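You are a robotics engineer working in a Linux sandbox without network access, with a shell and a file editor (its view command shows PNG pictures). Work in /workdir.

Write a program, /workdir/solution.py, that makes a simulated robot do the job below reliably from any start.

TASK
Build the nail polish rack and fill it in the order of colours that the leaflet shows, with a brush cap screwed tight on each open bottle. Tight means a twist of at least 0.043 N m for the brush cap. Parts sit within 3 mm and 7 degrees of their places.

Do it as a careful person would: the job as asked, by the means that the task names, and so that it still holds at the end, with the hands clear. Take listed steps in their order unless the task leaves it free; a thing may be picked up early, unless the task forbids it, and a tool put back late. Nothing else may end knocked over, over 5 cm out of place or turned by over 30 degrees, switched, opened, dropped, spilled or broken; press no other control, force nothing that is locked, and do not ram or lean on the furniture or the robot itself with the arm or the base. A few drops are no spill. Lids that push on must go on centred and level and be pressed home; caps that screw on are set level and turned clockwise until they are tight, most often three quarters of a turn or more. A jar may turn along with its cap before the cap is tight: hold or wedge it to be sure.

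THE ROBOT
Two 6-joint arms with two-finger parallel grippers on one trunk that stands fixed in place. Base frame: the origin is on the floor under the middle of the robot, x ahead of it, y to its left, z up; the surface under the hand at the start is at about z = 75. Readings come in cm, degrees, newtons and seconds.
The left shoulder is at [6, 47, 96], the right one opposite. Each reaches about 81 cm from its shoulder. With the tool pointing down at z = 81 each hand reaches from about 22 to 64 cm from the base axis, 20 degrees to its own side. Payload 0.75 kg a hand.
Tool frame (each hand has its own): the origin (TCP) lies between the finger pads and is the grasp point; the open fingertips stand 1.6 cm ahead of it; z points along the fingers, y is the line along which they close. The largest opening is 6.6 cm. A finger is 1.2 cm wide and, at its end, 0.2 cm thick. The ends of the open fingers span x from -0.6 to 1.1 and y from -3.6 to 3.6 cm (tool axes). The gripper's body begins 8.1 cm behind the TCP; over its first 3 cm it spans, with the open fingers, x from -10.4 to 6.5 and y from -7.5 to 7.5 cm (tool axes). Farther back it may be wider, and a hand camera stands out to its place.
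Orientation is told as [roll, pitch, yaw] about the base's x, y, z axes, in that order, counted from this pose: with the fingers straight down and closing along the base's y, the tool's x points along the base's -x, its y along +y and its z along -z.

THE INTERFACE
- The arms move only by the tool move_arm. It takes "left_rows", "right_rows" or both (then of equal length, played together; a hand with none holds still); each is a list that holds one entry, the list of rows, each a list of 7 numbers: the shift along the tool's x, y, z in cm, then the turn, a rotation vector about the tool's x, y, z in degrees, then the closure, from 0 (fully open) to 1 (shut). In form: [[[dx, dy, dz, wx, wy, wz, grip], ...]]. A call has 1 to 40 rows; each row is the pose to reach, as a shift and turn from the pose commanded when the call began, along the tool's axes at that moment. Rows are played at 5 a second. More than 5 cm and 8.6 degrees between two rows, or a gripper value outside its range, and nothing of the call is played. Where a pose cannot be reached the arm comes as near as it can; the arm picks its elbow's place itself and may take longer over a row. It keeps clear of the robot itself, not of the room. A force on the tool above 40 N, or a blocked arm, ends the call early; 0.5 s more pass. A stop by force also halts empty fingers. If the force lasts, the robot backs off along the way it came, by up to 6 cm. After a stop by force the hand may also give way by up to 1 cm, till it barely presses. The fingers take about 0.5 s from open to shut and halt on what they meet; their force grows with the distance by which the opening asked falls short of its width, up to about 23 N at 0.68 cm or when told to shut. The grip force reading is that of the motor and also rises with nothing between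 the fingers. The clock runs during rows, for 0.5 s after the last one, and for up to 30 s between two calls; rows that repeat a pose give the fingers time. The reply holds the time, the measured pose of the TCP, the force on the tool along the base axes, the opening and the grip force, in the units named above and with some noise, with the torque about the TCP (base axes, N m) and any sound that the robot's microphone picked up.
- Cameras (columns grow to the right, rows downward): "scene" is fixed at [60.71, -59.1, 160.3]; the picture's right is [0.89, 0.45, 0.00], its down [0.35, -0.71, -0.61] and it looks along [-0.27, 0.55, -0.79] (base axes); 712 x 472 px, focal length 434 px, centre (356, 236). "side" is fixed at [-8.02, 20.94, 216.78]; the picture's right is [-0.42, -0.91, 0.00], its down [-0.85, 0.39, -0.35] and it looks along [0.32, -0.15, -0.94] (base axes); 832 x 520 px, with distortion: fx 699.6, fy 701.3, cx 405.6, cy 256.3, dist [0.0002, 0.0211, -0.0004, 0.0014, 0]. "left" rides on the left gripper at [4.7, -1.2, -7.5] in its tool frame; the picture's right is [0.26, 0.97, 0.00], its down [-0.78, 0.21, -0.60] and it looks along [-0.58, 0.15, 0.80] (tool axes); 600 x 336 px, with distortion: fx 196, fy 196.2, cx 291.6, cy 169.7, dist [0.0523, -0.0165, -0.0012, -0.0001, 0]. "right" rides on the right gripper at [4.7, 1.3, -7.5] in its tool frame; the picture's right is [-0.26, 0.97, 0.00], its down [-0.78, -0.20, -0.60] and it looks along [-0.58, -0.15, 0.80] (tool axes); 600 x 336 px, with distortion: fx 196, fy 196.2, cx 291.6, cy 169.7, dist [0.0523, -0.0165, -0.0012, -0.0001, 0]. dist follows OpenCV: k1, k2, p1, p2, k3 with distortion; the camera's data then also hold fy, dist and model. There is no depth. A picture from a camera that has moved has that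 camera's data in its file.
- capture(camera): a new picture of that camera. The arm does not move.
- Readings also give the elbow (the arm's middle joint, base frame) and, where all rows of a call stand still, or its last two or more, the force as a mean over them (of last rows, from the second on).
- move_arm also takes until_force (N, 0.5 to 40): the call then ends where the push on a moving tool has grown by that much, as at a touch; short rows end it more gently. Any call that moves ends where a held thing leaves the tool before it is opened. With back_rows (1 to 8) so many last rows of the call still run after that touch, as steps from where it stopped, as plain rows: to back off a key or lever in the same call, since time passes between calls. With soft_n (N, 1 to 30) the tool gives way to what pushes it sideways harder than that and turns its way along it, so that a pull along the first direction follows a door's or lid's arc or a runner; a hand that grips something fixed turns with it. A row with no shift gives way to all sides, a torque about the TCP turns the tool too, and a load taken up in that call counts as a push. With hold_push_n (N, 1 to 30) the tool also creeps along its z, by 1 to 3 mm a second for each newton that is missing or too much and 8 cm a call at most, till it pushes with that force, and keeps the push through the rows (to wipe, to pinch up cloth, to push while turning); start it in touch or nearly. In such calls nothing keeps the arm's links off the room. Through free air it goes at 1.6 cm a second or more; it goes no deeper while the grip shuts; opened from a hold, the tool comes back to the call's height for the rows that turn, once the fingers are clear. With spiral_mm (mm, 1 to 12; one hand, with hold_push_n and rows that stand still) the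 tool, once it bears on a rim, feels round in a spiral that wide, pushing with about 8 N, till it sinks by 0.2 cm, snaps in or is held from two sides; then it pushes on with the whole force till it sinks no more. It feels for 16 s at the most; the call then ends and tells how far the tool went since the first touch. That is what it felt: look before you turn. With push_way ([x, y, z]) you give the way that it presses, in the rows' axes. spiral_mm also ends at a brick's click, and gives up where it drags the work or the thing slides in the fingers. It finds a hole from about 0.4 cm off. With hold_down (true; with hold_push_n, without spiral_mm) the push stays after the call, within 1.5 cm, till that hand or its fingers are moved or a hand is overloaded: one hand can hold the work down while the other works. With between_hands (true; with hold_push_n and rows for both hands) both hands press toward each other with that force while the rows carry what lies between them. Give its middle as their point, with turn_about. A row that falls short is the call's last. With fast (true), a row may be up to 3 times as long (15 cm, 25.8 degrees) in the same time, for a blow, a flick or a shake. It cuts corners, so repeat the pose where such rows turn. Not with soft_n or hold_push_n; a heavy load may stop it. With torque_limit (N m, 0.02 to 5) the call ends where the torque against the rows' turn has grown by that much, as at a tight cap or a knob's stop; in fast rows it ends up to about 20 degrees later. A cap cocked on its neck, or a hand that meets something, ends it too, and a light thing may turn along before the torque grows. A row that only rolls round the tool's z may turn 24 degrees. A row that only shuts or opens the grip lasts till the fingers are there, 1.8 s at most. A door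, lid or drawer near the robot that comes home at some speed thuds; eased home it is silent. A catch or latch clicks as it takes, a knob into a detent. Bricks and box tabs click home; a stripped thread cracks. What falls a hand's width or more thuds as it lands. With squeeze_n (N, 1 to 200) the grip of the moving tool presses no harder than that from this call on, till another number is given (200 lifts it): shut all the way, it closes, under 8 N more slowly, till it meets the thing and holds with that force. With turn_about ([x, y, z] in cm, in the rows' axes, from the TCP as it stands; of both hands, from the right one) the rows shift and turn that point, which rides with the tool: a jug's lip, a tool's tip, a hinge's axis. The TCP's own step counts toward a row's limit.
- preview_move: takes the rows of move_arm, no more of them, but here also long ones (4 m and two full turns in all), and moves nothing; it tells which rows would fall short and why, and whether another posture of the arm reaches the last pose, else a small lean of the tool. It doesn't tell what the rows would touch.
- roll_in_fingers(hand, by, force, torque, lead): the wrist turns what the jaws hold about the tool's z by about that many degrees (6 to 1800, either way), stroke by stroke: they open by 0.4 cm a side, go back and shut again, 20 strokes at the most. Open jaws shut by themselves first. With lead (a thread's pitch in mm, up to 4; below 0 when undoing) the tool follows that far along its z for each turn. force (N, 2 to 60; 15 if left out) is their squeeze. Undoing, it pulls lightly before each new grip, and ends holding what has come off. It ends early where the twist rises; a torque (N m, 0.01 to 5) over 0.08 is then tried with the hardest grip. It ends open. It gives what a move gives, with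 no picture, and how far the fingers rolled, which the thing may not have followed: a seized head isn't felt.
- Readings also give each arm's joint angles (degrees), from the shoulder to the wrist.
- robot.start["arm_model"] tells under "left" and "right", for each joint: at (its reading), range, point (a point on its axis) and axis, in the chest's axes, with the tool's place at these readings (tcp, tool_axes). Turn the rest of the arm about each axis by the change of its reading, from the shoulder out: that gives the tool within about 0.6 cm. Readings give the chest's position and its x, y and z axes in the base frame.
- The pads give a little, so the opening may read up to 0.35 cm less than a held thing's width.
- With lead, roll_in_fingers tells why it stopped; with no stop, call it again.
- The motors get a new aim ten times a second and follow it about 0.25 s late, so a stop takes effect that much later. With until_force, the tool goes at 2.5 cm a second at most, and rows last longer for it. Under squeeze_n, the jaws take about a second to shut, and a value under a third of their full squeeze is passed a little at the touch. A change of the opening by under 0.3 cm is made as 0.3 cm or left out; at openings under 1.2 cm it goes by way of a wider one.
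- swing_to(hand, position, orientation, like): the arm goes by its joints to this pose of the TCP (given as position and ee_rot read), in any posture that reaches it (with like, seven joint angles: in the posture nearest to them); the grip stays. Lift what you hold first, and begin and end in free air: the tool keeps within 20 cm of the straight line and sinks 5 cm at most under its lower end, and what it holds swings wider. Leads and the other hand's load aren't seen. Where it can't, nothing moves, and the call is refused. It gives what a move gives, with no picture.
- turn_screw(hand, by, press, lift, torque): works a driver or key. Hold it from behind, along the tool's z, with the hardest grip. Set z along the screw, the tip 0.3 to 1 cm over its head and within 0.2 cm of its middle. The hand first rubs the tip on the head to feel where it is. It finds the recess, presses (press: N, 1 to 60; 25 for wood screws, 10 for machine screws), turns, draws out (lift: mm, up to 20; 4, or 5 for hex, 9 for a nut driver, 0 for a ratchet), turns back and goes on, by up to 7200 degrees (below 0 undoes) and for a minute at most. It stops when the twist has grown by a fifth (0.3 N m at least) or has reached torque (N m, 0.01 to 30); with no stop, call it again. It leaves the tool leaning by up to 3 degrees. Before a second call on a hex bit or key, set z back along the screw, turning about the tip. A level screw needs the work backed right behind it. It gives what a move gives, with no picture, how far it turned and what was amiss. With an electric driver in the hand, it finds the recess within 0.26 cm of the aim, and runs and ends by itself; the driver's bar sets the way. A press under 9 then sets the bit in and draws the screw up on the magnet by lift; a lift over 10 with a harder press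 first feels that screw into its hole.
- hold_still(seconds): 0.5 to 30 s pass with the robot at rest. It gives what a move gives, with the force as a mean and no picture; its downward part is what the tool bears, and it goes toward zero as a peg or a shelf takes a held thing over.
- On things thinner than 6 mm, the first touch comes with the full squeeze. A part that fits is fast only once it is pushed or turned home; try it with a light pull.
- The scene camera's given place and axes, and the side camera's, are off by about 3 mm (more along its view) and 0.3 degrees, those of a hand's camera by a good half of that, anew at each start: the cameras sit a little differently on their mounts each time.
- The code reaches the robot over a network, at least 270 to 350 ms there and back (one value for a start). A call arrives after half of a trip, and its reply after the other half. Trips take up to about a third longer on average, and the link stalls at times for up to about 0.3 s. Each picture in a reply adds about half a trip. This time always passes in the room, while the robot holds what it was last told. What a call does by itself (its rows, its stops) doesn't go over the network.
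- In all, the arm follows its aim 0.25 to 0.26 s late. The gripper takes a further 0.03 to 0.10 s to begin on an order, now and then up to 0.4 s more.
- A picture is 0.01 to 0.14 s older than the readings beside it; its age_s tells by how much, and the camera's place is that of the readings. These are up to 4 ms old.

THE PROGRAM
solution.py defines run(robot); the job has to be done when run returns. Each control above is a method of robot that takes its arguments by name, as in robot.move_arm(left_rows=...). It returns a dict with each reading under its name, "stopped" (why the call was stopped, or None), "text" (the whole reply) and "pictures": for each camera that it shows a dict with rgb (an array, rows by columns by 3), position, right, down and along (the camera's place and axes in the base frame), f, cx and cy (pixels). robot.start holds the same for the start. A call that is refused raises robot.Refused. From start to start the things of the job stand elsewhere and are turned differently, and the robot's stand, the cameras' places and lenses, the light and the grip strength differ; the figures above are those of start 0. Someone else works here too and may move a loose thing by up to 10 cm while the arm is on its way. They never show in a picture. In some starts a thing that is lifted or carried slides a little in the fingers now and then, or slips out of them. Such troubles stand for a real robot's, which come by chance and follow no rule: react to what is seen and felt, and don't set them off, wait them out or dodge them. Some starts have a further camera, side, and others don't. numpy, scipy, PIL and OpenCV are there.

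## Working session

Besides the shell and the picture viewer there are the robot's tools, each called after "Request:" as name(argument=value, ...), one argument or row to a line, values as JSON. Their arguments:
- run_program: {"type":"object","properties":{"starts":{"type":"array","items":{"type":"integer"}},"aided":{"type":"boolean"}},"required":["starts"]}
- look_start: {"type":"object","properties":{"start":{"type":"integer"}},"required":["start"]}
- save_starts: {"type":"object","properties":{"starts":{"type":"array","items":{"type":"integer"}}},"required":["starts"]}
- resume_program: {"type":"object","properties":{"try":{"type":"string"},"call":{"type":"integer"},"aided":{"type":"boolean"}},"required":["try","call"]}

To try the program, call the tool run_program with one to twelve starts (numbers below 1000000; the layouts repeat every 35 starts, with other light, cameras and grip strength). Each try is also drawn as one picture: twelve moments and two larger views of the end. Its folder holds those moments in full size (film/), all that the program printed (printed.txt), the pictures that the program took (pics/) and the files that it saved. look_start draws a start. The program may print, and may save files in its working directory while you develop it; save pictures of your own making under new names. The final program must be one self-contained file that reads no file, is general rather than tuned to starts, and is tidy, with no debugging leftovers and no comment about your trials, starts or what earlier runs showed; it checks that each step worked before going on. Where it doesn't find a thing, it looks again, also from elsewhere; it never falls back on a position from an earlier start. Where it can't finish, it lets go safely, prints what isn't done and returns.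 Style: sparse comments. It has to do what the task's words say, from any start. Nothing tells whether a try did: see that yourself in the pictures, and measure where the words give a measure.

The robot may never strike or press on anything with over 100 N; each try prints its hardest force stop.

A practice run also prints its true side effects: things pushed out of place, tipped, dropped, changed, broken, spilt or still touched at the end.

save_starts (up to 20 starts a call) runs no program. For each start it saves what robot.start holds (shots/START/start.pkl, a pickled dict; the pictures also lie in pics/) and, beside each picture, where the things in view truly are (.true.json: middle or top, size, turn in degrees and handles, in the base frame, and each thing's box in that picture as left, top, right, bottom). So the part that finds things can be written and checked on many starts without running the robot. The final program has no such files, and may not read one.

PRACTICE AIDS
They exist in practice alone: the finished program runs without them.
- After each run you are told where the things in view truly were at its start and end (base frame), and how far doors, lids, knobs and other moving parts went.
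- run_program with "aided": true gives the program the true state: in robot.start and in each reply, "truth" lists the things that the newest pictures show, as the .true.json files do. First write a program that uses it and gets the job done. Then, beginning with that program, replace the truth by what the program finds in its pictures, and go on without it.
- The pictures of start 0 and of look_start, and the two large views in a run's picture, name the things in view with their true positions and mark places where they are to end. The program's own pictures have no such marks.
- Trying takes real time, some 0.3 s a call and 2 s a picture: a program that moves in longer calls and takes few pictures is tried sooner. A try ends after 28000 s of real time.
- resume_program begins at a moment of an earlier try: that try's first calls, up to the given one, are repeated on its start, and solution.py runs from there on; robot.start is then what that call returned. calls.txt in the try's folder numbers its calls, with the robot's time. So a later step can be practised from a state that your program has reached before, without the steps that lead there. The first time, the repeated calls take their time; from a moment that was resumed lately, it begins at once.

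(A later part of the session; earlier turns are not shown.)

```bash
cd /workdir && cat parts/a_math.py parts/b_shapes.py parts/c_gripper.py
```

```text
"""Builds the nail polish rack, fills it as the leaflet shows and screws the brush caps on.

Lengths are in cm and angles in degrees. Poses are 4 x 4 matrices.
"""
import copy
import itertools

import cv2
import numpy as np

cv2.setNumThreads(1)

EX, EY, UP = np.eye(3)
RAD = np.pi / 180
FINGERS_DOWN = np.diag([-1.0, 1.0, -1.0])


class Failed(Exception):
    """A step did not work out."""


# ---------------------------------------------------------------- poses

def unit(v):
    return v / (np.linalg.norm(v, axis=-1, keepdims=True) + 1e-12)


def norm(v):
    return float(np.linalg.norm(v))


def dots(a, b):
    return np.einsum('...i,...i->...', a, b)


def cross(a, b):
    a, b = np.asarray(a), np.asarray(b)
    return a[..., [1, 2, 0]] * b[..., [2, 0, 1]] - a[..., [2, 0, 1]] * b[..., [1, 2, 0]]


def angle(a, b):
    return float(np.arccos(np.clip(unit(a) @ unit(b), -1, 1)) / RAD)


def wrap(a, period=360):
    return (a + period / 2) % period - period / 2


def turn(v):
    return cv2.Rodrigues(np.asarray(v, float) * RAD)[0]


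def turn_of(R):
    return cv2.Rodrigues(np.ascontiguousarray(R))[0].ravel() / RAD


def rx(a):
    return turn([a, 0, 0])


def ry(a):
    return turn([0, a, 0])


def rz(a):
    return turn([0, 0, a])


def pose(R=None, p=(0, 0, 0)):
    T = np.eye(4)
    if R is not None:
        T[:3, :3] = R
    T[:3, 3] = p
    return T


def shift(*p):
    return pose(None, p if len(p) == 3 else p[0])


def flat(x, y, z, yaw):
    return pose(rz(yaw), (x, y, z))


def yaw_of(T):
    return float(np.arctan2(T[1, 0], T[0, 0]) / RAD)


def inv(T):
    return pose(T[:3, :3].T, -T[:3, :3].T @ T[:3, 3])


def apply(T, points):
    return np.asarray(points) @ T[:3, :3].T + T[:3, 3]


def twist(x):
    return pose(turn(x[3:]), x[:3])


def untwist(T):
    return np.r_[T[:3, 3], turn_of(T[:3, :3])]


def gap(A, B):
    """Distance and angle between two poses."""
    d = untwist(inv(A) @ B)
    return norm(d[:3]), norm(d[3:])


def between(A, B, share):
    return A @ twist(share * untwist(inv(A) @ B))


def adjoint(T):
    A = np.zeros((6, 6))
    A[:3, :3] = A[3:, 3:] = T[:3, :3]
    A[:3, 3:] = cross(T[:3, 3], T[:3, :3].T).T * RAD
    return A


def frame(z, x):
    """Rotation with its z axis along z and its x axis as near to x as can be."""
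    z = unit(np.asarray(z, float))
    y = unit(cross(z, x))
    return np.array([cross(y, z), y, z]).T


def heading(a):
    return np.array([np.cos(a * RAD), np.sin(a * RAD), 0.0])


# ---------------------------------------------------------------- arm kinematics

UPPER_ARM, FOREARM, HAND, BEND = 30.585, 30.0, 19.97, 11.227
SHOULDER = {'left': np.array([6.0, 47, 96]), 'right': np.array([6.0, -47, 96])}
JOINT_LOW = np.array([-170, -95, BEND + 18, -130, 10, -168])
JOINT_HIGH = np.array([170, 66, 165, 130, 121, 168])


def links(q):
    """Tool pose, joint axes and points on these axes, all from the shoulder."""
    A = rz(q[0])
    F = A @ ry(q[1] + q[2])
    rolled = F @ rz(q[3])
    R = rolled @ ry(q[4]) @ rz(q[5])
    elbow = UPPER_ARM * (A @ ry(q[1] + BEND))[:, 2]
    wrist = elbow + FOREARM * F[:, 2]
    axes = np.array([UP, A[:, 1], A[:, 1], F[:, 2], rolled[:, 1], R[:, 2]])
    return pose(R, wrist + HAND * R[:, 2]), axes, np.array([0 * UP, 0 * UP, elbow, wrist, wrist, wrist])


def forward(q):
    return links(q)[0]


def inverse(T):
    w = T[:3, 3] - HAND * T[:3, 2]
    c = (w @ w - UPPER_ARM ** 2 - FOREARM ** 2) / (2 * UPPER_ARM * FOREARM)
    if abs(c) > 1:
        return None
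    bend = np.arccos(c)
    lean = np.arctan2(np.hypot(w[0], w[1]), w[2]) - np.arctan2(FOREARM * np.sin(bend), UPPER_ARM + FOREARM * c)
    waist = np.arctan2(w[1], w[0])
    M = (rz(waist / RAD) @ ry((lean + bend) / RAD)).T @ T[:3, :3]
    q = [waist, lean - BEND * RAD, bend + BEND * RAD, np.arctan2(M[1, 2], M[0, 2]),
         np.arccos(min(1.0, max(-1.0, M[2, 2]))), np.arctan2(M[2, 1], -M[2, 0])]
    return np.array(q) / RAD


def weight_torques(q):
    """Rough torque (N m) that the arm's own weight puts on each joint."""
    T, axes, points = links(q)
    elbow, wrist = points[2], points[3]
    centres = np.array([0.7 * elbow, (elbow + wrist) / 2, wrist + 9 * T[:3, 2]])
    masses = np.array([[0, 0, 0], [0.8, 0.75, 0.9], [0, 0.75, 0.9], [0, 0, 0.9], [0, 0, 0.9], [0, 0, 0]])
    levers = (masses[:, :, None] * (centres - points[:, None])).sum(1)
    return dots(cross(levers, -0.0981 * UP), axes)


# ---------------------------------------------------------------- shapes

TABLE, TRAY_TOP, TRAY_HALF = 75.0, 75.6, (15.0, 14.0)
SLOT_X, SLOT_Y, BASE_TOP = 8.2, (-3.85, 6.25), 0.75
ROW_PITCH, ROW_RISE, POCKET_PITCH = 4.7, 2.6, 4.8
SIDE_STEP, TAB_HALF, TAB_HEIGHT, SIDE_FOOT, TONGUE_HALF = 0.42, 0.8, 1.3, -3.22, 5.0
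POCKET_DEPTH = 1.3
BODY_HALF, BODY_HEIGHT, NECK_RADIUS, NECK_TOP = 1.35, 3.7, 0.6, 4.8
CAP_RADIUS, CAP_LENGTH, BRUSH_TIP, CAP_SEAT = 0.9, 3.2, -2.6, 3.9
BRIGHTER, DARKER, EITHER = 1, -1, 2


class Shape:
    """Solids (middle, half size, radius of the upright corners) and points along the edges that show."""

    def __init__(self, solids, edges=()):
        self.solids = np.array(solids, float)
        self.edges = np.vstack(edges) if len(edges) else np.zeros((0, 16))
        self.skin = np.vstack([skin_of(s) for s in self.solids])


def solid(x, y, z, corner=0.0):
    return [*np.mean([x, y, z], 1), *np.ptp([x, y, z], axis=1) / 2, corner]


def rod(radius, z, x=0.0, y=0.0):
    return solid((x - radius, x + radius), (y - radius, y + radius), z, radius)


def skin_of(s, step=0.7):
    """Points all over the surface of a solid."""
    step = max(step, s[3:6].max() / 10)
    grid = np.stack(np.meshgrid(*[np.linspace(-1, 1, 2 + int(2 * h / step)) for h in s[3:6]]), -1).reshape(-1, 3)
    points = grid[np.abs(grid).max(1) > 0.999] * s[3:6]
    core = np.clip(points[:, :2], s[6] - s[3:5], s[3:5] - s[6])
    out = points[:, :2] - core
    points[:, :2] = core + unit(out) * np.minimum(np.linalg.norm(out, axis=1, keepdims=True), s[6])
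    return points + s[:3]


def edge(a, b, face, other, step, radius=0.0, crease=0, outline=EITHER, paint=0):
    """Points along an edge between two faces. crease and outline tell how the inner side compares
    with the outer one when both faces show, or only one; paint is the kind of colour inside."""
    a, b = np.array(a, float), np.array(b, float)
    length = norm(b - a)
    trim = min(0.12, length / 4)
    count = max(1, round((length - 2 * trim) / step))
    share = (trim + (np.arange(count) + 0.5) / count * (length - 2 * trim)) / length
    rows = np.empty((count, 16))
    rows[:, :3] = a + share[:, None] * (b - a)
    rows[:, 3:] = [*unit(b - a), *face, *other, 0, crease, outline, paint]
    rows[:, 12] = np.interp(share, (0, 1), np.broadcast_to(radius, 2))
    return rows


def rim(x, y, z, step, facing=1, hole=False, **looks):
    """The four edges of a level rectangle."""
    corners = [(x[0], y[0], z), (x[1], y[0], z), (x[1], y[1], z), (x[0], y[1], z)]
    walls = np.array([-EY, EX, EY, -EX]) * (-1 if hole else 1)
    return np.vstack([edge(corners[i], corners[(i + 1) % 4], facing * UP, walls[i], step, **looks) for i in range(4)])


def uprights(x, y, z, step, **looks):
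    return np.vstack([edge((x * i, y * j, z[0]), (x * i, y * j, z[1]), EX * i, EY * j, step, **looks)
                      for i in (-1, 1) for j in (-1, 1)])


def ring(radius, z, count, facing=1, hole=False, **looks):
    rows = []
    for a in np.arange(count) * 360 / count:
        out, along = heading(a), heading(a + 90) * 0.01
        at = out * radius + z * UP
        rows.append(edge(at - along, at + along, facing * UP, -out if hole else out, 1, **looks))
    return np.vstack(rows)


def hole(x, y, z, step):
    return rim(x, y, z, step, hole=True, crease=BRIGHTER, outline=BRIGHTER)


def both(h):
    return -h, h


def base_shape():
    x, y = both(10), both(8.8)
    slots = [hole((s - 0.33, s + 0.33), SLOT_Y, BASE_TOP, 0.35) for s in both(SLOT_X)]
    return Shape([solid(x, y, both(BASE_TOP))],
                 slots + [rim(x, y, BASE_TOP, 0.6, crease=BRIGHTER), rim(x, y, -BASE_TOP, 0.9, -1, outline=DARKER)])


def tray_shape(fittings):
    x, y = both(TRAY_HALF[0]), both(TRAY_HALF[1])
    return Shape([solid(x, y, (-0.6, 0)), *fittings],
                 [rim(x, y, 0, 0.7, outline=DARKER), rim(x, y, -0.6, 0.7, -1, outline=DARKER)])


def tier_shape():
    x, y = both(9.4), both(2.1)
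    pockets = [hole((c - 1.4, c + 1.4), both(1.4), 0.8, 0.35) for c in (-POCKET_PITCH, 0, POCKET_PITCH)]
    holes = [hole((c - 0.35, c + 0.35), both(0.85), 0.8, 0.3) for c in both(SLOT_X)]
    return Shape([solid(x, y, both(0.8))],
                 pockets + holes + [rim(x, y, 0.8, 0.5, crease=BRIGHTER), rim(x, y, -0.8, 0.9, -1)])


def side_shape():
    x, end = both(0.3), 1.5 * ROW_PITCH
    solids = [solid(x, both(TONGUE_HALF), (-4.4, SIDE_FOOT))]
    path = [(-TONGUE_HALF, -4.4), (-TONGUE_HALF, SIDE_FOOT), (-end, SIDE_FOOT)]
    for row in (-1, 0, 1):
        y, z = row * ROW_PITCH, SIDE_STEP + row * ROW_RISE
        solids += [solid(x, (y - ROW_PITCH / 2, y + ROW_PITCH / 2), (SIDE_FOOT, z)),
                   solid(x, (y - TAB_HALF, y + TAB_HALF), (z, z + TAB_HEIGHT))]
        path += [(y - ROW_PITCH / 2, z), (y - TAB_HALF, z), (y - TAB_HALF, z + TAB_HEIGHT),
                 (y + TAB_HALF, z + TAB_HEIGHT), (y + TAB_HALF, z), (y + ROW_PITCH / 2, z)]
    path += [(end, SIDE_FOOT), (TONGUE_HALF, SIDE_FOOT), (TONGUE_HALF, -4.4)]
    edges = []
    for a, b in zip(path, path[1:] + path[:1]):
        out = unit(np.array([0, a[1] - b[1], b[0] - a[0]]))
        edges += [edge((0.3 * s, *a), (0.3 * s, *b), out, s * EX, 0.35, crease=EITHER) for s in (-1, 1)]
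    return Shape(solids, edges)


def cap_parts(z):
    solids = [rod(CAP_RADIUS, (z, z + CAP_LENGTH))]
    looks = dict(outline=DARKER, paint=2)
    return solids, [uprights(0, 0, (z + 0.1, z + CAP_LENGTH - 0.1), 0.25, radius=(CAP_RADIUS, 0.8), **looks),
                    ring(0.8, z + CAP_LENGTH, 18, **looks), ring(CAP_RADIUS, z, 18, -1, **looks)]


def cap_shape():
    solids, edges = cap_parts(0)
    return Shape(solids + [rod(0.2, (BRUSH_TIP, 0))], edges)


def bottle_shape(capped):
    r = 0.25
    core, z = BODY_HALF - r, (r, BODY_HEIGHT - r)
    solids = [solid(both(BODY_HALF), both(BODY_HALF), (0, BODY_HEIGHT), r)]
    looks = dict(radius=r, paint=1)
    edges = [uprights(core, core, z, 0.25, **looks), rim(both(core), both(core), z[0], 0.25, -1, **looks),
             rim(both(core), both(core), z[1], 0.25, **looks)]
    if capped:
        more, others = cap_parts(CAP_SEAT)
        return Shape(solids + more, edges + others)
    return Shape(solids + [rod(NECK_RADIUS, (BODY_HEIGHT, NECK_TOP))],
                 edges + [ring(0.38, NECK_TOP, 12, hole=True, crease=BRIGHTER, outline=BRIGHTER),
                          ring(NECK_RADIUS, NECK_TOP, 14, outline=BRIGHTER)])


BASE, TIER, SIDE, CAP = base_shape(), tier_shape(), side_shape(), cap_shape()
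BOTTLE = {capped: bottle_shape(capped) for capped in (False, True)}
HOLDERS = [(x, -11.4) for x in both(7.6)]
TRAY = {'left': tray_shape([solid((x - 5.8, x + 5.8), (y + 0.35 * s, y + s), (0, 1.1)) for x, y in HOLDERS for s in (-1, 1)]),
        'right': tray_shape([rod(1.25, (0, 3.0), 11.3, y) for y in (-10.5, -3.5, 3.5, 10.5)])}


# ---------------------------------------------------------------- gripper

OPEN, TIP, PAD_X = 6.6, 1.65, 0.3
# Cross-sections of a finger: z, its two x limits, and how far its inner and outer face stand off the gap.
FINGER = np.array([[TIP, -0.2, 0.85, 0.0, 0.2], [-1.5, -1.25, 1.5, 0.2, 1.45], [-3.4, -1.9, 1.9, 0.35, 2.3],
                   [-4.6, -2.3, 2.6, 0.4, 2.7], [-6.5, -2.6, 2.7, 0.4, 3.0]])
FINGER_LINES = np.array([[[0.85, 0.03, TIP], [1.48, 1.43, -1.5]], [[-0.17, 0.01, TIP], [-1.22, 0.28, -1.5]]])
HAND_SOLIDS = np.array([solid(both(2.6), both(7.5), (-9.6, -6.5)), solid((3.4, 6.4), both(2.6), (-10.5, -6.4)),
                        solid((-10.5, -2.6), both(2.7), (-13.2, -8.1)), solid(both(3.4), both(3.8), (-15, -9.6)),
                        solid(both(3.0), both(3.0), (-23, -15))])
HAND_SKIN = np.vstack([skin_of(s, 1.7) for s in HAND_SOLIDS])


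def finger_section(z):
    return np.array([np.interp(-z, -FINGER[:, 0], FINGER[:, k]) for k in range(1, 5)])


def finger_skin():
    points = []
    for z in (TIP, 1.3, 0.9, 0.4, -0.2, -0.8, -1.5, -2.1, -2.7, -3.4, -4, -4.6, -5.5, -6.5):
        x0, x1, y0, y1 = finger_section(z)
        xs = np.linspace(x0, x1, 2 + int((x1 - x0) / 0.9))
        points += [(x, y, z) for x in xs for y in (y0, y1)]
        points += [(x, (y0 + y1) / 2, z) for x in (x0, x1) if y1 - y0 > 1]
    return np.array(points)


FINGER_SKIN = finger_skin()


def both_fingers(points, width):
    one = points + EY * width / 2
    return np.vstack([one, one * (1, -1, 1)])


def gripper_skin(width):
    return np.vstack([both_fingers(FINGER_SKIN, width), HAND_SKIN])


def gripper_solids(width):
    solids = list(HAND_SOLIDS)
    cuts = (TIP, 0.7, -0.4, -1.6, -3.0, -6.5)
    for front, back in zip(cuts, cuts[1:]):
        x0, x1, _, y = finger_section(back)
        solids += [solid((x0, x1), (s * width / 2, s * (width / 2 + y)), (back, front)) for s in (-1, 1)]
    return np.array(solids)


def finger_edges():
    """The outlines by which a hand's camera finds its own open fingers."""
    edges = []
    for s in (-1, 1):
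        outer, inner = (FINGER_LINES + EY * OPEN / 2) * (1, s, 1)
        edges += [edge(a, b, out, out, 0.12, outline=DARKER)
                  for a, b, out in ((*outer, s * EY), (*inner, -s * EY - EX), (outer[0], inner[0], UP))]
    return np.vstack(edges)
```

```bash
cd /workdir && cat parts/d_filter.py parts/e_vision.py
```

```text
# ---------------------------------------------------------------- what is known, and how well

class Filter:
    """One Kalman filter over the errors of the arms, the cameras and the poses of all things."""

    SIZE = 260

    def __init__(self):
        self.x = np.zeros(self.SIZE)
        self.P = np.zeros((self.SIZE, self.SIZE))
        self.used = 0

    def block(self, spread):
        part = slice(self.used, self.used + len(spread))
        self.used = part.stop
        self.restart(part, np.diag(np.square(spread)))
        return part

    def restart(self, part, covariance):
        self.x[part] = self.P[part] = self.P[:, part] = 0
        self.P[part, part] = covariance

    def fade(self, part, keep, spread):
        self.x[part] *= keep
        self.P[part] *= keep
        self.P[:, part] *= keep
        self.P[part, part] += np.diag(np.square(spread)) * (1 - keep ** 2)

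    def own(self, part, T):
        """How a frame at T moves in the world with its six errors."""
        J = np.zeros((6, self.SIZE))
        J[:, part] = adjoint(T)
        return J


def spread_about(T, axes, spread):
    """Covariance of the pose T in its own frame, from spreads along and about other axes."""
    A = adjoint(pose(T[:3, :3].T @ axes))
    return A @ np.diag(np.square(spread)) @ A.T


class Thing:
    """A rigid thing. It lies in the world, or rides on a holder: a hand or the rack's base."""

    def __init__(self, known, kind, shape, T, spread, colour=None):
        self.known, self.kind, self.shape, self.colour = known, kind, shape, colour
        self.part = known.block(np.ones(6))
        self.holder, self.anchor = None, T
        self.seated = False
        self.put(T, spread)

    def __str__(self):
        return f'{self.colour} {self.kind}' if self.colour else self.kind

    @property
    def local(self):
        return self.anchor @ twist(self.known.x[self.part])

    @property
    def T(self):
        return self.local if self.holder is None else self.holder.T @ self.local

    @property
    def at(self):
        return self.T[:3, 3]

    def jacobian(self):
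        J = self.known.own(self.part, self.T)
        return J if self.holder is None else J + self.holder.jacobian()

    def put(self, T, spread, holder=None):
        """Start anew from the pose T; it and its spread are told in the holder's axes."""
        self.holder, self.anchor = holder, T
        self.known.restart(self.part, spread_about(T, np.eye(3), spread))

    def doubt(self, spread):
        self.known.P[self.part, self.part] += spread_about(self.local, np.eye(3), spread)

    def hand_over(self, holder):
        """Change the holder and keep what is known of the pose."""
        known, T = self.known, self.T
        B = adjoint(inv(T)) @ (self.jacobian() - (0 if holder is None else holder.jacobian()))
        known.P[self.part] = B @ known.P
        known.P[:, self.part] = known.P @ B.T
        known.x[self.part] = 0
        self.holder, self.anchor = holder, T if holder is None else inv(holder.T) @ T

    def spread_from(self, other, point):
        """How unsure a point of this thing is, as seen from another frame."""
        B = adjoint(inv(self.T @ shift(point))) @ (self.jacobian() - other.jacobian())
        return np.sqrt(np.maximum(np.diag(B @ self.known.P @ B.T), 0))


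class Solids:
    """Many solids in the world, to measure distances and to block rays."""

    def __init__(self, placed):
        placed = [(T, s) for T, s in placed if len(s)]
        self.R = np.concatenate([np.broadcast_to(T[:3, :3], (len(s), 3, 3)) for T, s in placed])
        self.middle = np.vstack([apply(T, s[:, :3]) for T, s in placed])
        self.half = np.vstack([s[:, 3:6] for _, s in placed])
        self.corner = np.concatenate([s[:, 6] for _, s in placed])
        extent = (np.abs(self.R) * self.half[:, None]).sum(2)
        self.low, self.high = self.middle - extent, self.middle + extent

    def near(self, low, high):
        return np.flatnonzero(((self.low < high) & (self.high > low)).all(1))

    def distance(self, points, most=2.0):
        """Signed distance of each point from the nearest solid, counted up to most."""
        k = self.near(points.min(0) - most, points.max(0) + most)
        found = np.full(len(points), float(most))
        k_at, p_at = np.nonzero(((points > self.low[k, None] - most) & (points < self.high[k, None] + most)).all(2))
        if len(p_at):
            k = k[k_at]
            d = np.abs(np.einsum('ni,nij->nj', points[p_at] - self.middle[k], self.R[k])) - self.half[k]
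            x, y = d[:, 0] + self.corner[k], d[:, 1] + self.corner[k]
            side = np.hypot(np.maximum(x, 0), np.maximum(y, 0)) + np.minimum(np.maximum(x, y), 0) - self.corner[k]
            d = np.hypot(np.maximum(side, 0), np.maximum(d[:, 2], 0)) + np.minimum(np.maximum(side, d[:, 2]), 0)
            np.minimum.at(found, p_at, d)
        return found

    def hide(self, eye, points, spare=0.15):
        """Which points cannot be seen from the eye."""
        k = self.near(np.minimum(points.min(0), eye), np.maximum(points.max(0), eye))
        half = self.half[k] - 0.05 - 0.3 * self.corner[k, None] * (1, 1, 0)
        start = np.einsum('ki,kij->kj', eye - self.middle[k], self.R[k])
        outside = (np.abs(start) > half).any(1)
        k, half, start = k[outside], half[outside, None], start[outside, None]
        ray = points - eye
        step = 1 / (ray @ self.R[k] + 1e-9)
        a, b = (-half - start) * step, (half - start) * step
        enter, leave = np.minimum(a, b).max(2), np.maximum(a, b).min(2)
        return ((enter < leave) & (leave > 0) & (enter < 1 - spare / np.linalg.norm(ray, axis=1))).any(0)


# ---------------------------------------------------------------- pictures and edges

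class View:
    """A picture with its camera. The place of a hand's camera follows from the filter."""

    def __init__(self, picture, arm=None):
        self.rgb = np.ascontiguousarray(picture['rgb'][..., :3], np.uint8)
        self.height, self.width = self.rgb.shape[:2]
        self.focal = np.array([picture['f'], picture.get('fy', picture['f'])])
        self.centre = np.array([picture['cx'], picture['cy']]) - 0.5
        self.lens = np.array(picture.get('dist', np.zeros(5)), float)
        self.given = pose(frame(picture['along'], picture['right']), picture['position'])
        self.arm, self.cache = arm, {}
        self.clear = np.ones((self.height, self.width), bool)
        if arm and arm.eye is not None:
            arm.observe(self.given @ inv(arm.eye))
            self.stance, self.opening = arm.stance, arm.width
            self.mask_fingers()

    def mask_fingers(self):
        covered = np.zeros((self.height, self.width), np.uint8)
        eye = inv(self.arm.eye @ twist(self.arm.known.x[self.arm.eye_part]))
        for front, back in zip(FINGER, FINGER[1:]):
            corners = np.array([(c[i], c[j], c[0]) for c in (front, back) for i in (1, 2) for j in (3, 4)])
            for half in np.split(both_fingers(corners, self.opening), 2):
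                hull = cv2.convexHull(np.round(self.pixels(apply(eye, half))).astype(np.int32))
                cv2.fillConvexPoly(covered, hull, 1)
        self.clear = cv2.dilate(covered, np.ones((5, 5), np.uint8)) == 0

    def unmasked(self):
        twin = copy.copy(self)
        twin.clear, twin.cache = np.ones_like(self.clear), {}
        return twin

    @property
    def T(self):
        if self.arm is None:
            return self.given
        return self.arm.pose_at(self.stance) @ self.arm.eye @ twist(self.arm.known.x[self.arm.eye_part])

    def jacobian(self):
        if self.arm is None:
            return 0
        return self.arm.jacobian(self.stance) + self.arm.known.own(self.arm.eye_part, self.T)

    def slack(self):
        """Spread of the camera's pose that the filter does not keep."""
        if self.arm is None:
            return np.array([0.3, 0.3, 0.5, 0.3, 0.3, 0.3])
        return np.repeat([0.004, 0.02], 3) if self.stance is self.arm.stance else WANDER

    def kept(self, name, make):
        if name not in self.cache:
            self.cache[name] = make()
        return self.cache[name]

    @property
    def image(self):
        return self.kept('image', lambda: cv2.GaussianBlur(self.rgb.astype(np.float32), (0, 0), 0.6))

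    def pixels(self, seen):
        z = np.maximum(seen[..., 2], 0.3)
        x, y = seen[..., 0] / z, seen[..., 1] / z
        k1, k2, p1, p2, k3 = self.lens
        r2 = np.minimum(x * x + y * y, 3.6)
        gain = 1 + r2 * (k1 + r2 * (k2 + r2 * k3))
        return np.stack([x * gain + 2 * p1 * x * y + p2 * (r2 + 2 * x * x),
                         y * gain + 2 * p2 * x * y + p1 * (r2 + 2 * y * y)], -1) * self.focal + self.centre

    def project(self, points):
        return self.pixels(apply(inv(self.T), points))

    def sample(self, image, uv):
        flat_uv = uv.astype(np.float32).reshape(-1, uv.shape[-2], 2)
        found = cv2.remap(image, flat_uv, None, cv2.INTER_LINEAR, borderMode=cv2.BORDER_REPLICATE)
        return found.reshape(uv.shape[:-1] + image.shape[2:])

    def shows(self, uv):
        u, v = (np.clip(uv[..., k] + 0.5, 0, size - 1).astype(int) for k, size in enumerate((self.width, self.height)))
        return (u > 1) & (u < self.width - 2) & (v > 1) & (v < self.height - 2) & self.clear[v, u]

    def slopes(self):
        def make():
            light = cv2.GaussianBlur(np.log(self.rgb.mean(2, dtype=np.float32) + 15), (0, 0), 1.6)
            return np.dstack(np.gradient(light)[::-1]) * self.clear[..., None]
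        return self.kept('slopes', make)


class Sight:
    """The edges of a shape that one view should show, with the shape at the pose seen (in the camera's axes)."""

    def __init__(self, view, edges, seen, blockers=None):
        self.view, self.seen = view, seen
        eye = inv(seen)[:3, 3]
        ray = unit(edges[:, :3] - eye)
        face, other = -dots(edges[:, 6:9], ray), -dots(edges[:, 9:12], ray)
        outline = (face * other < 0) | (face == other)
        crease = ~outline & (face > 0.05) & (other > 0) & (edges[:, 13] != 0)
        out = unit(cross(edges[:, 3:6], ray))
        out *= np.sign(dots(out, edges[:, 9:12] + edges[:, 6:9] * np.where(outline, 1, -1)[:, None]))[:, None]
        points = edges[:, :3] + edges[:, 12:13] * out
        inside = apply(seen, points)
        uv = view.pixels(inside)
        stretch = np.linalg.norm(view.pixels(apply(seen, points + 0.1 * edges[:, 3:6])) - uv, axis=1)
        keep = (outline | crease) & (inside[:, 2] > 1.5) & view.shows(uv) & (np.abs(dots(edges[:, 3:6], ray)) < 0.97)
        keep &= np.hypot(inside[:, 0], inside[:, 1]) < 1.8 * inside[:, 2]
        if blockers is not None and keep.any():
            T = view.T @ seen
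            keep[keep] = ~blockers.hide(view.T[:3, 3], apply(T, points[keep]))
        self.points, self.along, self.out = points[keep], edges[keep, 3:6], out[keep]
        self.sense = np.where(outline, edges[:, 14], edges[:, 13])[keep]
        self.paint = edges[keep, 15].astype(int)
        self.share = np.clip(stretch[keep], 0.15, 1)
        self.count = len(self.points)

    def lay(self, error):
        """Pixels, outward normals and how a change of pose moves each point along its normal."""
        seen = self.seen @ twist(error)
        uv = self.view.pixels(apply(seen, self.points))
        along = unit(self.view.pixels(apply(seen, self.points + 0.02 * self.along)) - uv)
        normal = along[:, ::-1] * (1, -1)
        scale = dots(self.view.pixels(apply(seen, self.points + 0.02 * self.out)) - uv, normal) / 0.02
        J = np.abs(scale)[:, None] * np.hstack([self.out, cross(self.points, self.out) * RAD])
        return uv, normal * np.sign(scale)[:, None], J

    def scores(self, errors, most=70):
        """Rough fit of many guesses at once."""
        k = np.unique(np.linspace(0, self.count - 1, most).astype(int))
        normal = self.lay(np.zeros(6))[1][k]
        moved = self.points[k] + errors[:, None, :3] + cross(errors[:, None, 3:] * RAD, self.points[k])
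        uv = self.view.pixels(apply(self.seen, moved))
        rise = dots(self.view.sample(self.view.slopes(), uv), normal)
        rise = np.where(self.sense[k] == EITHER, np.abs(rise), -rise * self.sense[k])
        return (np.clip(rise / 0.05, -0.3, 1) * self.view.shows(uv)).mean(1) * self.share.sum()

    def measure(self, error, reach, likeness=None):
        """Offset (pixels) of the nearest fitting edge from each point, its weight, and the Jacobian."""
        view = self.view
        uv, normal, J = self.lay(error)
        steps = np.arange(-reach - 2, reach + 2.01, 0.5)
        line = uv[:, None] + steps[:, None] * normal[:, None]
        aside = (normal[:, ::-1] * (0.8, -0.8))[:, None]
        colours = (view.sample(view.image, line + aside) + view.sample(view.image, line - aside)) / 2
        change = colours[:, 3:-1] - colours[:, 1:-3]
        size = np.sqrt(dots(change, change))
        darker = -change.sum(2) * self.sense[:, None] > 0
        strength = size * (darker | (self.sense[:, None] == EITHER)) / (colours[:, 2:-2].sum(2) / 3 + 25)
        strength *= view.shows(line[:, 2:-2])
        if likeness is not None:
            like = likeness(colours, self.paint)
            drop = np.clip((like[:, :-4] - like[:, 4:]) * 2.5, 0.05, 1) * np.clip(like[:, :-4] * 2, 0.05, 1)
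            strength = np.where(self.paint[:, None] > 0, np.minimum(strength * 2, 0.25) * drop, strength)
        steps = steps[2:-2]
        peak = (size[:, 1:-1] >= size[:, :-2]) & (size[:, 1:-1] > size[:, 2:])
        merit = peak * np.minimum(strength[:, 1:-1], 0.2) * np.exp(-(steps[1:-1] / reach) ** 2)
        i, k = np.arange(self.count), merit.argmax(1) + 1
        a, b, c = size[i, k - 1], size[i, k], size[i, k + 1]
        offset = steps[k] + np.clip(0.25 * (a - c) / np.minimum(a - 2 * b + c, -1e-6), -0.25, 0.25)
        weight = (merit[i, k - 1] > 0) * np.clip((strength[i, k] - 0.02) / 0.06, 0, 1)
        return offset, weight * self.share, J


class Match:
    """Fit of one shape to several views at once. prior is the covariance of its pose errors in all views."""

    def __init__(self, sights, prior, likeness=None):
        self.sights, self.prior, self.likeness = sights, prior, likeness
        self.stiff = np.linalg.inv(prior)
        self.total = sum(s.share.sum() for s in sights)
        self.blur = max(np.sqrt(dots(J @ prior[6 * i:6 * i + 6, 6 * i:6 * i + 6], J).mean())
                        for i, J in enumerate(s.lay(np.zeros(6))[2] for s in sights))
        self.error, self.information, self.support, self.merit = None, None, 0.0, -np.inf

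    def guesses(self, count=3):
        random = np.random.default_rng(1)
        root = np.linalg.cholesky(self.prior)
        tries = random.standard_normal((int(np.clip(12 * self.blur ** 2, 150, 1500)), len(root))) * 1.2
        for width in (0.45, 0.25, 0.12, 0):
            errors = tries @ root.T
            score = sum(s.scores(errors[:, 6 * i:6 * i + 6]) for i, s in enumerate(self.sights))
            best = tries[np.argsort(0.002 * self.total * dots(tries, tries) - score)[:10]]
            tries = np.vstack([best, np.repeat(best, 25, 0) + width * random.standard_normal((250, len(root)))])
        picked = []
        for guess in best:
            if all(norm(guess - other) > 0.6 for other in picked):
                picked.append(guess)
        return [root @ guess for guess in picked[:count]]

    def refine(self, error, reaches):
        size = len(error)
        for reach in reaches:
            found = [s.measure(error[6 * i:6 * i + 6], reach, self.likeness) for i, s in enumerate(self.sights)]
            step, information, pull = np.zeros(size), np.zeros((size, size)), np.zeros(size)
            for scale in np.geomspace(reach * 0.7, max(0.6, reach * 0.25), 3):
                for i, (offset, weight, J) in enumerate(found):
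                    k = slice(6 * i, 6 * i + 6)
                    w = weight / (1 + ((offset - J @ step[k]) / scale) ** 2) ** 2 / 0.5 ** 2
                    information[k, k], pull[k] = J.T @ (w[:, None] * J), J.T @ (w * offset)
                step = np.linalg.solve(information + self.stiff, pull - self.stiff @ error)
            error = error + step
        hits = sum((np.minimum(2 * weight, s.share) * (np.abs(offset - J @ step[6 * i:6 * i + 6]) < 0.9)).sum()
                   for i, (s, (offset, weight, J)) in enumerate(zip(self.sights, found)))
        surprise = error @ self.stiff @ error
        merit = hits / self.total - 0.002 * surprise
        if merit > self.merit:
            self.error, self.information, self.merit = error, information, merit
            self.support, self.surprise = hits / self.total, surprise

    def run(self):
        self.refine(np.zeros(len(self.prior)), (np.clip(round(2 * self.blur), 3, 7), 3, 2))
        if self.blur > 2.2 and self.merit < 0.9:
            for guess in self.guesses():
                self.refine(guess, (4, 3, 2))
        return self


def fit(known, frame_of, edges, views, blockers=None, likeness=None, floor=(0.008, 0.08)):
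    """Match the edges of something with a pose and a Jacobian; None where too little of it is in view."""
    T, J = frame_of.T, frame_of.jacobian()
    sights = [Sight(v, edges, inv(v.T) @ T, blockers and blockers(v)) for v in views]
    sights = [s for s in sights if s.count >= 8]
    if not sights:
        return None
    B = np.vstack([adjoint(inv(T)) @ (J - s.view.jacobian()) for s in sights])
    prior = B @ known.P @ B.T
    for i, s in enumerate(sights):
        A = adjoint(inv(s.seen)) * s.view.slack()
        prior[6 * i:6 * i + 6, 6 * i:6 * i + 6] += A @ A.T + np.diag(np.repeat(floor, 3) ** 2)
    match = Match(sights, prior, likeness).run()
    match.B, match.frame_of = B, frame_of
    return match


def believe(known, match):
    """Take a match into the filter."""
    gain = known.P @ match.B.T @ match.stiff
    wanted = [s.seen @ twist(e) for s, e in zip(match.sights, match.error.reshape(-1, 6))]
    known.x += gain @ match.error
    if np.abs(match.error).max() > 1:
        left = np.concatenate([untwist(inv(match.frame_of.T) @ s.view.T @ w) for s, w in zip(match.sights, wanted)])
        known.x += gain @ (left - match.error + match.B @ gain @ match.error)
    known.P -= gain @ (match.prior - np.linalg.inv(match.information + match.stiff)) @ gain.T
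    known.P[:] = (known.P + known.P.T) / 2
```

```bash
cd /workdir && cat parts/f_arm.py parts/g_world.py
```

```text
# ---------------------------------------------------------------- arms

# Spreads of an arm's errors: its mount, its joints' zeros, their give under weight, and the tool on the wrist.
ARM_SPREAD = [0.5, 0.5, 0.5, 0.5, 0.5, 0.5, 1.5, 1.8, 1.8, 1.8, 1.8, 1.0,
              0, 0.12, 0.15, 0.5, 0.5, 0, 0.3, 0.3, 0.3, 1.8, 1.8, 1.8]
NOT_WORTH_TURNING = np.array([0.05, 0.06, 0.08, 0.15, 0.12, 0.3])
WANDER = np.array([0.05, 0.05, 0.05, 0.15, 0.15, 0.15])


def play_of(q):
    """Middle and half width of the band in which friction lets each joint rest off its command."""
    load = weight_torques(q)
    middle = np.array([0, 0.17, 0.1, 2.0, 0.8, 0]) * load
    half = np.array([0.17, 0.05, 0.1, 0.17, 0.17, 0.2]) + np.array([0, 0.15, 0.08, 0, 0, 0]) * np.abs(load)
    return middle, half


class Stance:
    """One reading of an arm."""

    def __init__(self, arm, T, joints):
        T = shift(-SHOULDER[arm.name]) @ T
        exact = inverse(T)
        self.q = exact if exact is not None and np.abs(exact - joints).max() < 1.5 else joints
        self.rest = inv(forward(self.q)) @ T
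        self.load = weight_torques(self.q)


class Arm:
    def __init__(self, robot, known, name):
        self.robot, self.known, self.name = robot, known, name
        self.part = known.block(ARM_SPREAD)
        self.wander_part = known.block(WANDER)
        self.eye_part = known.block([0.17, 0.17, 0.2, 0.2, 0.2, 0.2])
        self.stance = self.eye = self.held = None
        self.read(robot.start)
        self.eye = inv(self.reading) @ View(robot.start['pictures'][name]).given
        self.command, self.sense, self.grip = self.q.copy(), np.zeros(6), 0.0

    def read(self, reply):
        def value(key):
            return reply[f'{self.name}_{key}']
        side = -1 if self.name == 'left' else 1
        self.joints = np.array(value('joint angles'))[[0, 1, 3, 4, 5, 6]] * (side, 1, 1, side, 1, side)
        self.width = value('grip_width')
        roll, pitch, yaw = value('ee_rot')
        self.observe(pose(rz(yaw) @ ry(pitch) @ rx(roll) @ FINGERS_DOWN, value('position')))
        return reply

    def observe(self, reading):
        if self.stance:
            far, turned = gap(self.reading, reading)
            self.known.fade(self.wander_part, np.exp(-far / 25 - turned / 60 - 0.002), WANDER)
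        self.reading, self.stance = reading, Stance(self, reading, self.joints)

    @property
    def q(self):
        return self.stance.q

    @property
    def T(self):
        return self.pose_at(self.stance)

    @property
    def mount(self):
        return shift(SHOULDER[self.name]) @ twist(self.known.x[self.part][:6])

    def true_joints(self, q, load):
        errors = self.known.x[self.part]
        return q + errors[6:12] + errors[12:18] * load

    def tool(self, now=True):
        return twist(self.known.x[self.part][18:] + self.known.x[self.wander_part] * now)

    def pose_at(self, stance):
        return self.mount @ forward(self.true_joints(stance.q, stance.load)) @ stance.rest @ self.tool(stance is self.stance)

    def pose_of(self, q):
        return self.mount @ forward(self.true_joints(q, weight_torques(q))) @ self.tool()

    def jacobian(self, stance=None):
        stance = stance or self.stance
        T, mount = self.pose_at(stance), self.mount
        _, axes, points = links(self.true_joints(stance.q, stance.load))
        axes = axes @ mount[:3, :3].T
        joints = np.hstack([cross(apply(mount, points), axes) * RAD, axes]).T
        J = self.known.own(self.wander_part, T) * (stance is self.stance)
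        J[:, self.part] = np.hstack([adjoint(mount), joints, joints * stance.load, adjoint(T)])
        return J

    def solve(self, T, exact=True):
        """Joint readings at which the tool truly stands at T, or None."""
        true = inverse(inv(self.mount) @ T @ inv(self.tool()))
        if true is None:
            return None
        q = true - self.known.x[self.part][6:12]
        if exact:
            q = q - self.known.x[self.part][12:18] * weight_torques(q)
        return q

    def look(self):
        return View(self.robot.capture(camera=self.name)['pictures'][self.name], self)

    def send(self, commands, grips=None, **options):
        """Play joint commands as rows."""
        rows, back = [], inv(forward(self.command))
        for k, command in enumerate(commands):
            self.grip = self.grip if grips is None else float(grips[min(k, len(grips) - 1)])
            rows.append([*map(float, untwist(back @ forward(command))), self.grip])
        reply = self.read(self.robot.move_arm(**{f'{self.name}_rows': [rows]}, **options))
        self.command = np.array(commands[-1])
        return reply

    def commands_for(self, path, lead=0.9):
        """Commands that make up for friction along a path of joint angles, in steps that a row allows."""
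        commands, at = [self.command], self.q
        for q in path:
            moving = np.abs(q - at) > np.where((q - at) * self.sense > 0, 0, NOT_WORTH_TURNING)
            self.sense = np.where(moving, np.sign(q - at), self.sense)
            at = np.where(moving, q, at)
            middle, half = play_of(q)
            last, command = commands[-1], at - middle + lead * self.sense * half
            far, turned = gap(forward(last), forward(command))
            count = int(max(far / 4.6, turned / 7.9, np.abs(command - last).max() / 14)) + 1
            commands += [last + (command - last) * (k + 1) / count for k in range(count)]
        return commands[1:]

    def follow(self, path, free=True, **options):
        start = self.q
        commands = self.commands_for(path)
        for k in range(0, len(commands), 40):
            reply = self.send(commands[k:k + 40], **options)
            if reply['stopped']:
                break
        if free or reply['stopped']:
            middle, half = play_of(self.q)
            sure = (np.abs(self.q - start) > 0.3) | bool(reply['stopped'])
            self.command = np.where(sure, self.q - middle + 0.9 * self.sense * half, self.command)
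        return reply

    def sweep(self, stops, speed=1.0):
        """Go through these joint angles, easing in and out."""
        stops = np.array([self.q, *stops])
        rows = [0.0]
        for a, b in zip(stops, stops[1:]):
            poses = [forward(a + (b - a) * s) for s in np.linspace(0, 1, 5)]
            rows.append(rows[-1] + 1e-3 + 4 * max(max(np.divide(gap(A, B), (4.2, 7.4))) for A, B in zip(poses, poses[1:])))
        count = int(rows[-1] / speed) + 3
        pace = np.minimum(1, np.minimum(np.arange(1, count + 1) / 2.0, np.arange(count, 0, -1) ** 1.5 / 5.0))
        along = np.cumsum(pace) / pace.sum() * rows[-1]
        return self.follow(np.array([np.interp(along, rows, stops[:, j]) for j in range(6)]).T)

    def line(self, T, step=1.0, start=None, **options):
        """Go straight to T."""
        start = self.T if start is None else start
        far, turned = gap(start, T)
        count = int(max(far / step, turned / (3 * step))) + 2
        shares = 1 - (1 - np.arange(1, count + 1) / count) ** 1.5
        path = [self.solve(between(start, T, s)) for s in shares]
        if any(q is None for q in path):
            raise Failed('a pose is out of reach')
        return self.follow(path, **options)

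    def miss(self, T, point=(0, 0, 0)):
        """How far a point of the tool is from where it would be with the tool at T (world axes)."""
        return apply(self.T, point) - apply(T, point)

    def trim(self, T, within=0.06, point=(0, 0, 0), tries=5, weights=(1, 1, 1)):
        """Correct what friction has left."""
        for _ in range(tries):
            goal = self.solve(T)
            if goal is None or (norm(self.miss(T, point) * weights) < within and gap(self.T, T)[1] < 0.5):
                break
            lacks = goal - self.q
            lacks *= np.abs(lacks) > within * np.array([0.4, 0.4, 0.6, 1.5, 1.5, 4])
            sense = np.where(lacks != 0, np.sign(lacks), self.sense)
            change = lacks + 0.8 * (sense - self.sense) * play_of(goal)[1]
            self.sense = sense
            self.send([self.command + change * s for s in (0.7, 1)])

    def open_to(self, width, **options):
        return self.send([self.command] * 2, [float(np.clip(1 - width / OPEN, 0, 1))], **options)


# ---------------------------------------------------------------- the room, and ways through it

ROOM = np.array([solid((15, 140), both(120), (TABLE - 20, TABLE)), solid((-40, 18), both(62), (70, 83.2))])
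PARKED = {'left': np.array([8.0, -20, 115, 0, 80, 0]), 'right': np.array([-8.0, -20, 115, 0, 80, 0])}


def limb(a, b, radius):
    return pose(frame(b - a, UP + 0.01 * EY), a), np.array([rod(radius, (-radius, norm(b - a) + radius))])


def joint_room(q):
    """Degrees left to the nearest limit."""
    return -np.inf if q is None else min((q - JOINT_LOW).min(), (JOINT_HIGH - q).min())


class World:
    def __init__(self, robot):
        self.robot, self.known = robot, Filter()
        self.arms = {name: Arm(robot, self.known, name) for name in SHOULDER}
        self.things, self.fixtures = [], [(pose(), ROOM)]

    def add(self, kind, shape, T, spread, colour=None):
        self.things.append(Thing(self.known, kind, shape, T, spread, colour))
        return self.things[-1]

    def all(self, kind):
        return [t for t in self.things if t.kind == kind]

    def other(self, arm):
        return next(a for a in self.arms.values() if a is not arm)

    def body_of(self, arm, stance=None, width=None):
        stance = stance or arm.stance
        shoulder, _, elbow, wrist = apply(arm.mount, links(stance.q)[2][:4])
        return [(arm.pose_at(stance), gripper_solids(arm.width if width is None else width)),
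                limb(shoulder, elbow, 4.5), limb(elbow, wrist, 3.5)]

    def obstacles(self, arm=None, without=()):
        placed = self.fixtures + [(t.T, t.shape.solids) for t in self.things if t not in without]
        return Solids(placed + (self.body_of(self.other(arm)) if arm else []))

    def blockers(self, view):
        placed = [(t.T, t.shape.solids) for t in self.things] + self.fixtures[1:]
        if view.arm is None or view.stance is view.arm.stance:
            placed += [part for arm in self.arms.values() if arm is not view.arm for part in self.body_of(arm)]
        return Solids(placed or self.fixtures)

    def arm_skin(self, arm, q, tool_points):
        T, _, points = links(q)
        forearm = points[2] + np.linspace(0, 1, 7)[:, None] * (points[3] - points[2])
        forearm = (forearm[:, None] + 3.5 * np.vstack([np.eye(3), -np.eye(3)])).reshape(-1, 3)
        return np.vstack([apply(arm.pose_of(q), tool_points), apply(arm.mount, forearm)])

    def raised(self, arm, q, height):
        T = arm.pose_of(q)
        home = unit((SHOULDER[arm.name] - T[:3, 3]) * (1, 1, 0))
        for inward in (0, 0.15, 0.4, 0.8, 1.5):
            found = arm.solve(shift(height * (UP + inward * home)) @ T)
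            if joint_room(found) > -4:
                return found
        return q - np.array([0, 1.2 * height, 0, 0, 0, 0])

    def route(self, arm, goal):
        """Joint angles to go through so that the arm and what it holds stay clear of everything."""
        solids = self.obstacles(arm, [arm.held])
        points = gripper_skin(arm.width)[::2]
        if arm.held:
            points = np.vstack([points, apply(arm.held.local, arm.held.shape.skin)])

        def room(q):
            return solids.distance(self.arm_skin(arm, q, points), 3.0).min()

        ends = [(arm.pose_of(q)[:3, 3], min(room(q), 2.5) - 0.25) for q in (arm.q, goal)]

        def shortfall(a, b):
            far, turned = gap(forward(a), forward(b))
            worst = 0.0
            for s in np.linspace(0, 1, int(max(far / 1.5, turned / 8, np.abs(b - a).max() / 8)) + 3)[1:]:
                q = a + (b - a) * s
                at = arm.pose_of(q)[:3, 3]
                worst = max(worst, min(2.5, *(least + 0.25 * norm(at - p) for p, least in ends)) - room(q))
            return worst

        low, high = sorted(p[2] for p, _ in ends)
        best = (np.inf, None)
        for level in (None, low + 3, high + 3, high + 6, high + 10, high + 15, high + 22, high + 30):
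            stops = [arm.q, goal]
            if level is not None:
                stops[1:1] = [self.raised(arm, q, max(level - p[2], 0)) for q, (p, _) in zip(stops, ends)]
            worst = max(shortfall(a, b) for a, b in zip(stops, stops[1:]))
            if worst < best[0]:
                best = (worst, stops[1:])
            if worst == 0:
                break
        if best[0] > 1.5:
            raise Failed('no free way')
        return best[1]

    def go(self, arm, goal, speed=1.0):
        q = goal if goal.ndim == 1 else arm.solve(goal)
        if joint_room(q) < -5:
            raise Failed('a pose is out of reach')
        if np.abs(q - arm.q).max() > 0.3 and arm.sweep(self.route(arm, q), speed)['stopped']:
            raise Failed('the arm was stopped on its way')

    def park(self, arm):
        if np.abs(arm.q - PARKED[arm.name]).max() > 6:
            self.go(arm, PARKED[arm.name])

    def viewpoint(self, arm, target, distance, direction, roll=0.0, room=3.0):
        """Joint angles that put the arm's camera at a distance and direction from a point, or None."""
        ray = -unit(np.asarray(direction, float))
        away = unit((target - SHOULDER[arm.name]) * (1, 1, 0))
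        aim = frame(unit(np.array([-0.45, -0.14 * np.sign(arm.eye[1, 3]), 1])), -EX)
        R = frame(ray, away + 0.3 * UP) @ rz(roll) @ aim.T
        q = arm.solve(pose(R, target - distance * ray - R @ arm.eye[:3, 3]))
        if joint_room(q) < 0:
            return None
        skin = self.arm_skin(arm, q, gripper_skin(arm.width))
        return q if self.obstacles(arm, [arm.held]).distance(skin, room + 1).min() > room else None

    def find_fingers(self, arm, view):
        """Refine where the camera sits on the hand."""
        match = fit(self.known, arm, finger_edges(), [View.unmasked(view)])
        if match and match.support > 0.6:
            believe(self.known, match)
            view.mask_fingers()
        return match

    def track(self, thing, views, least=0.5):
        match = fit(self.known, thing, thing.shape.edges, views, self.blockers)
        if match and match.support > least and match.total > 15 and match.surprise < 45:
            believe(self.known, match)
            match.taken = True
        elif match:
            match.taken = False
        return match
```

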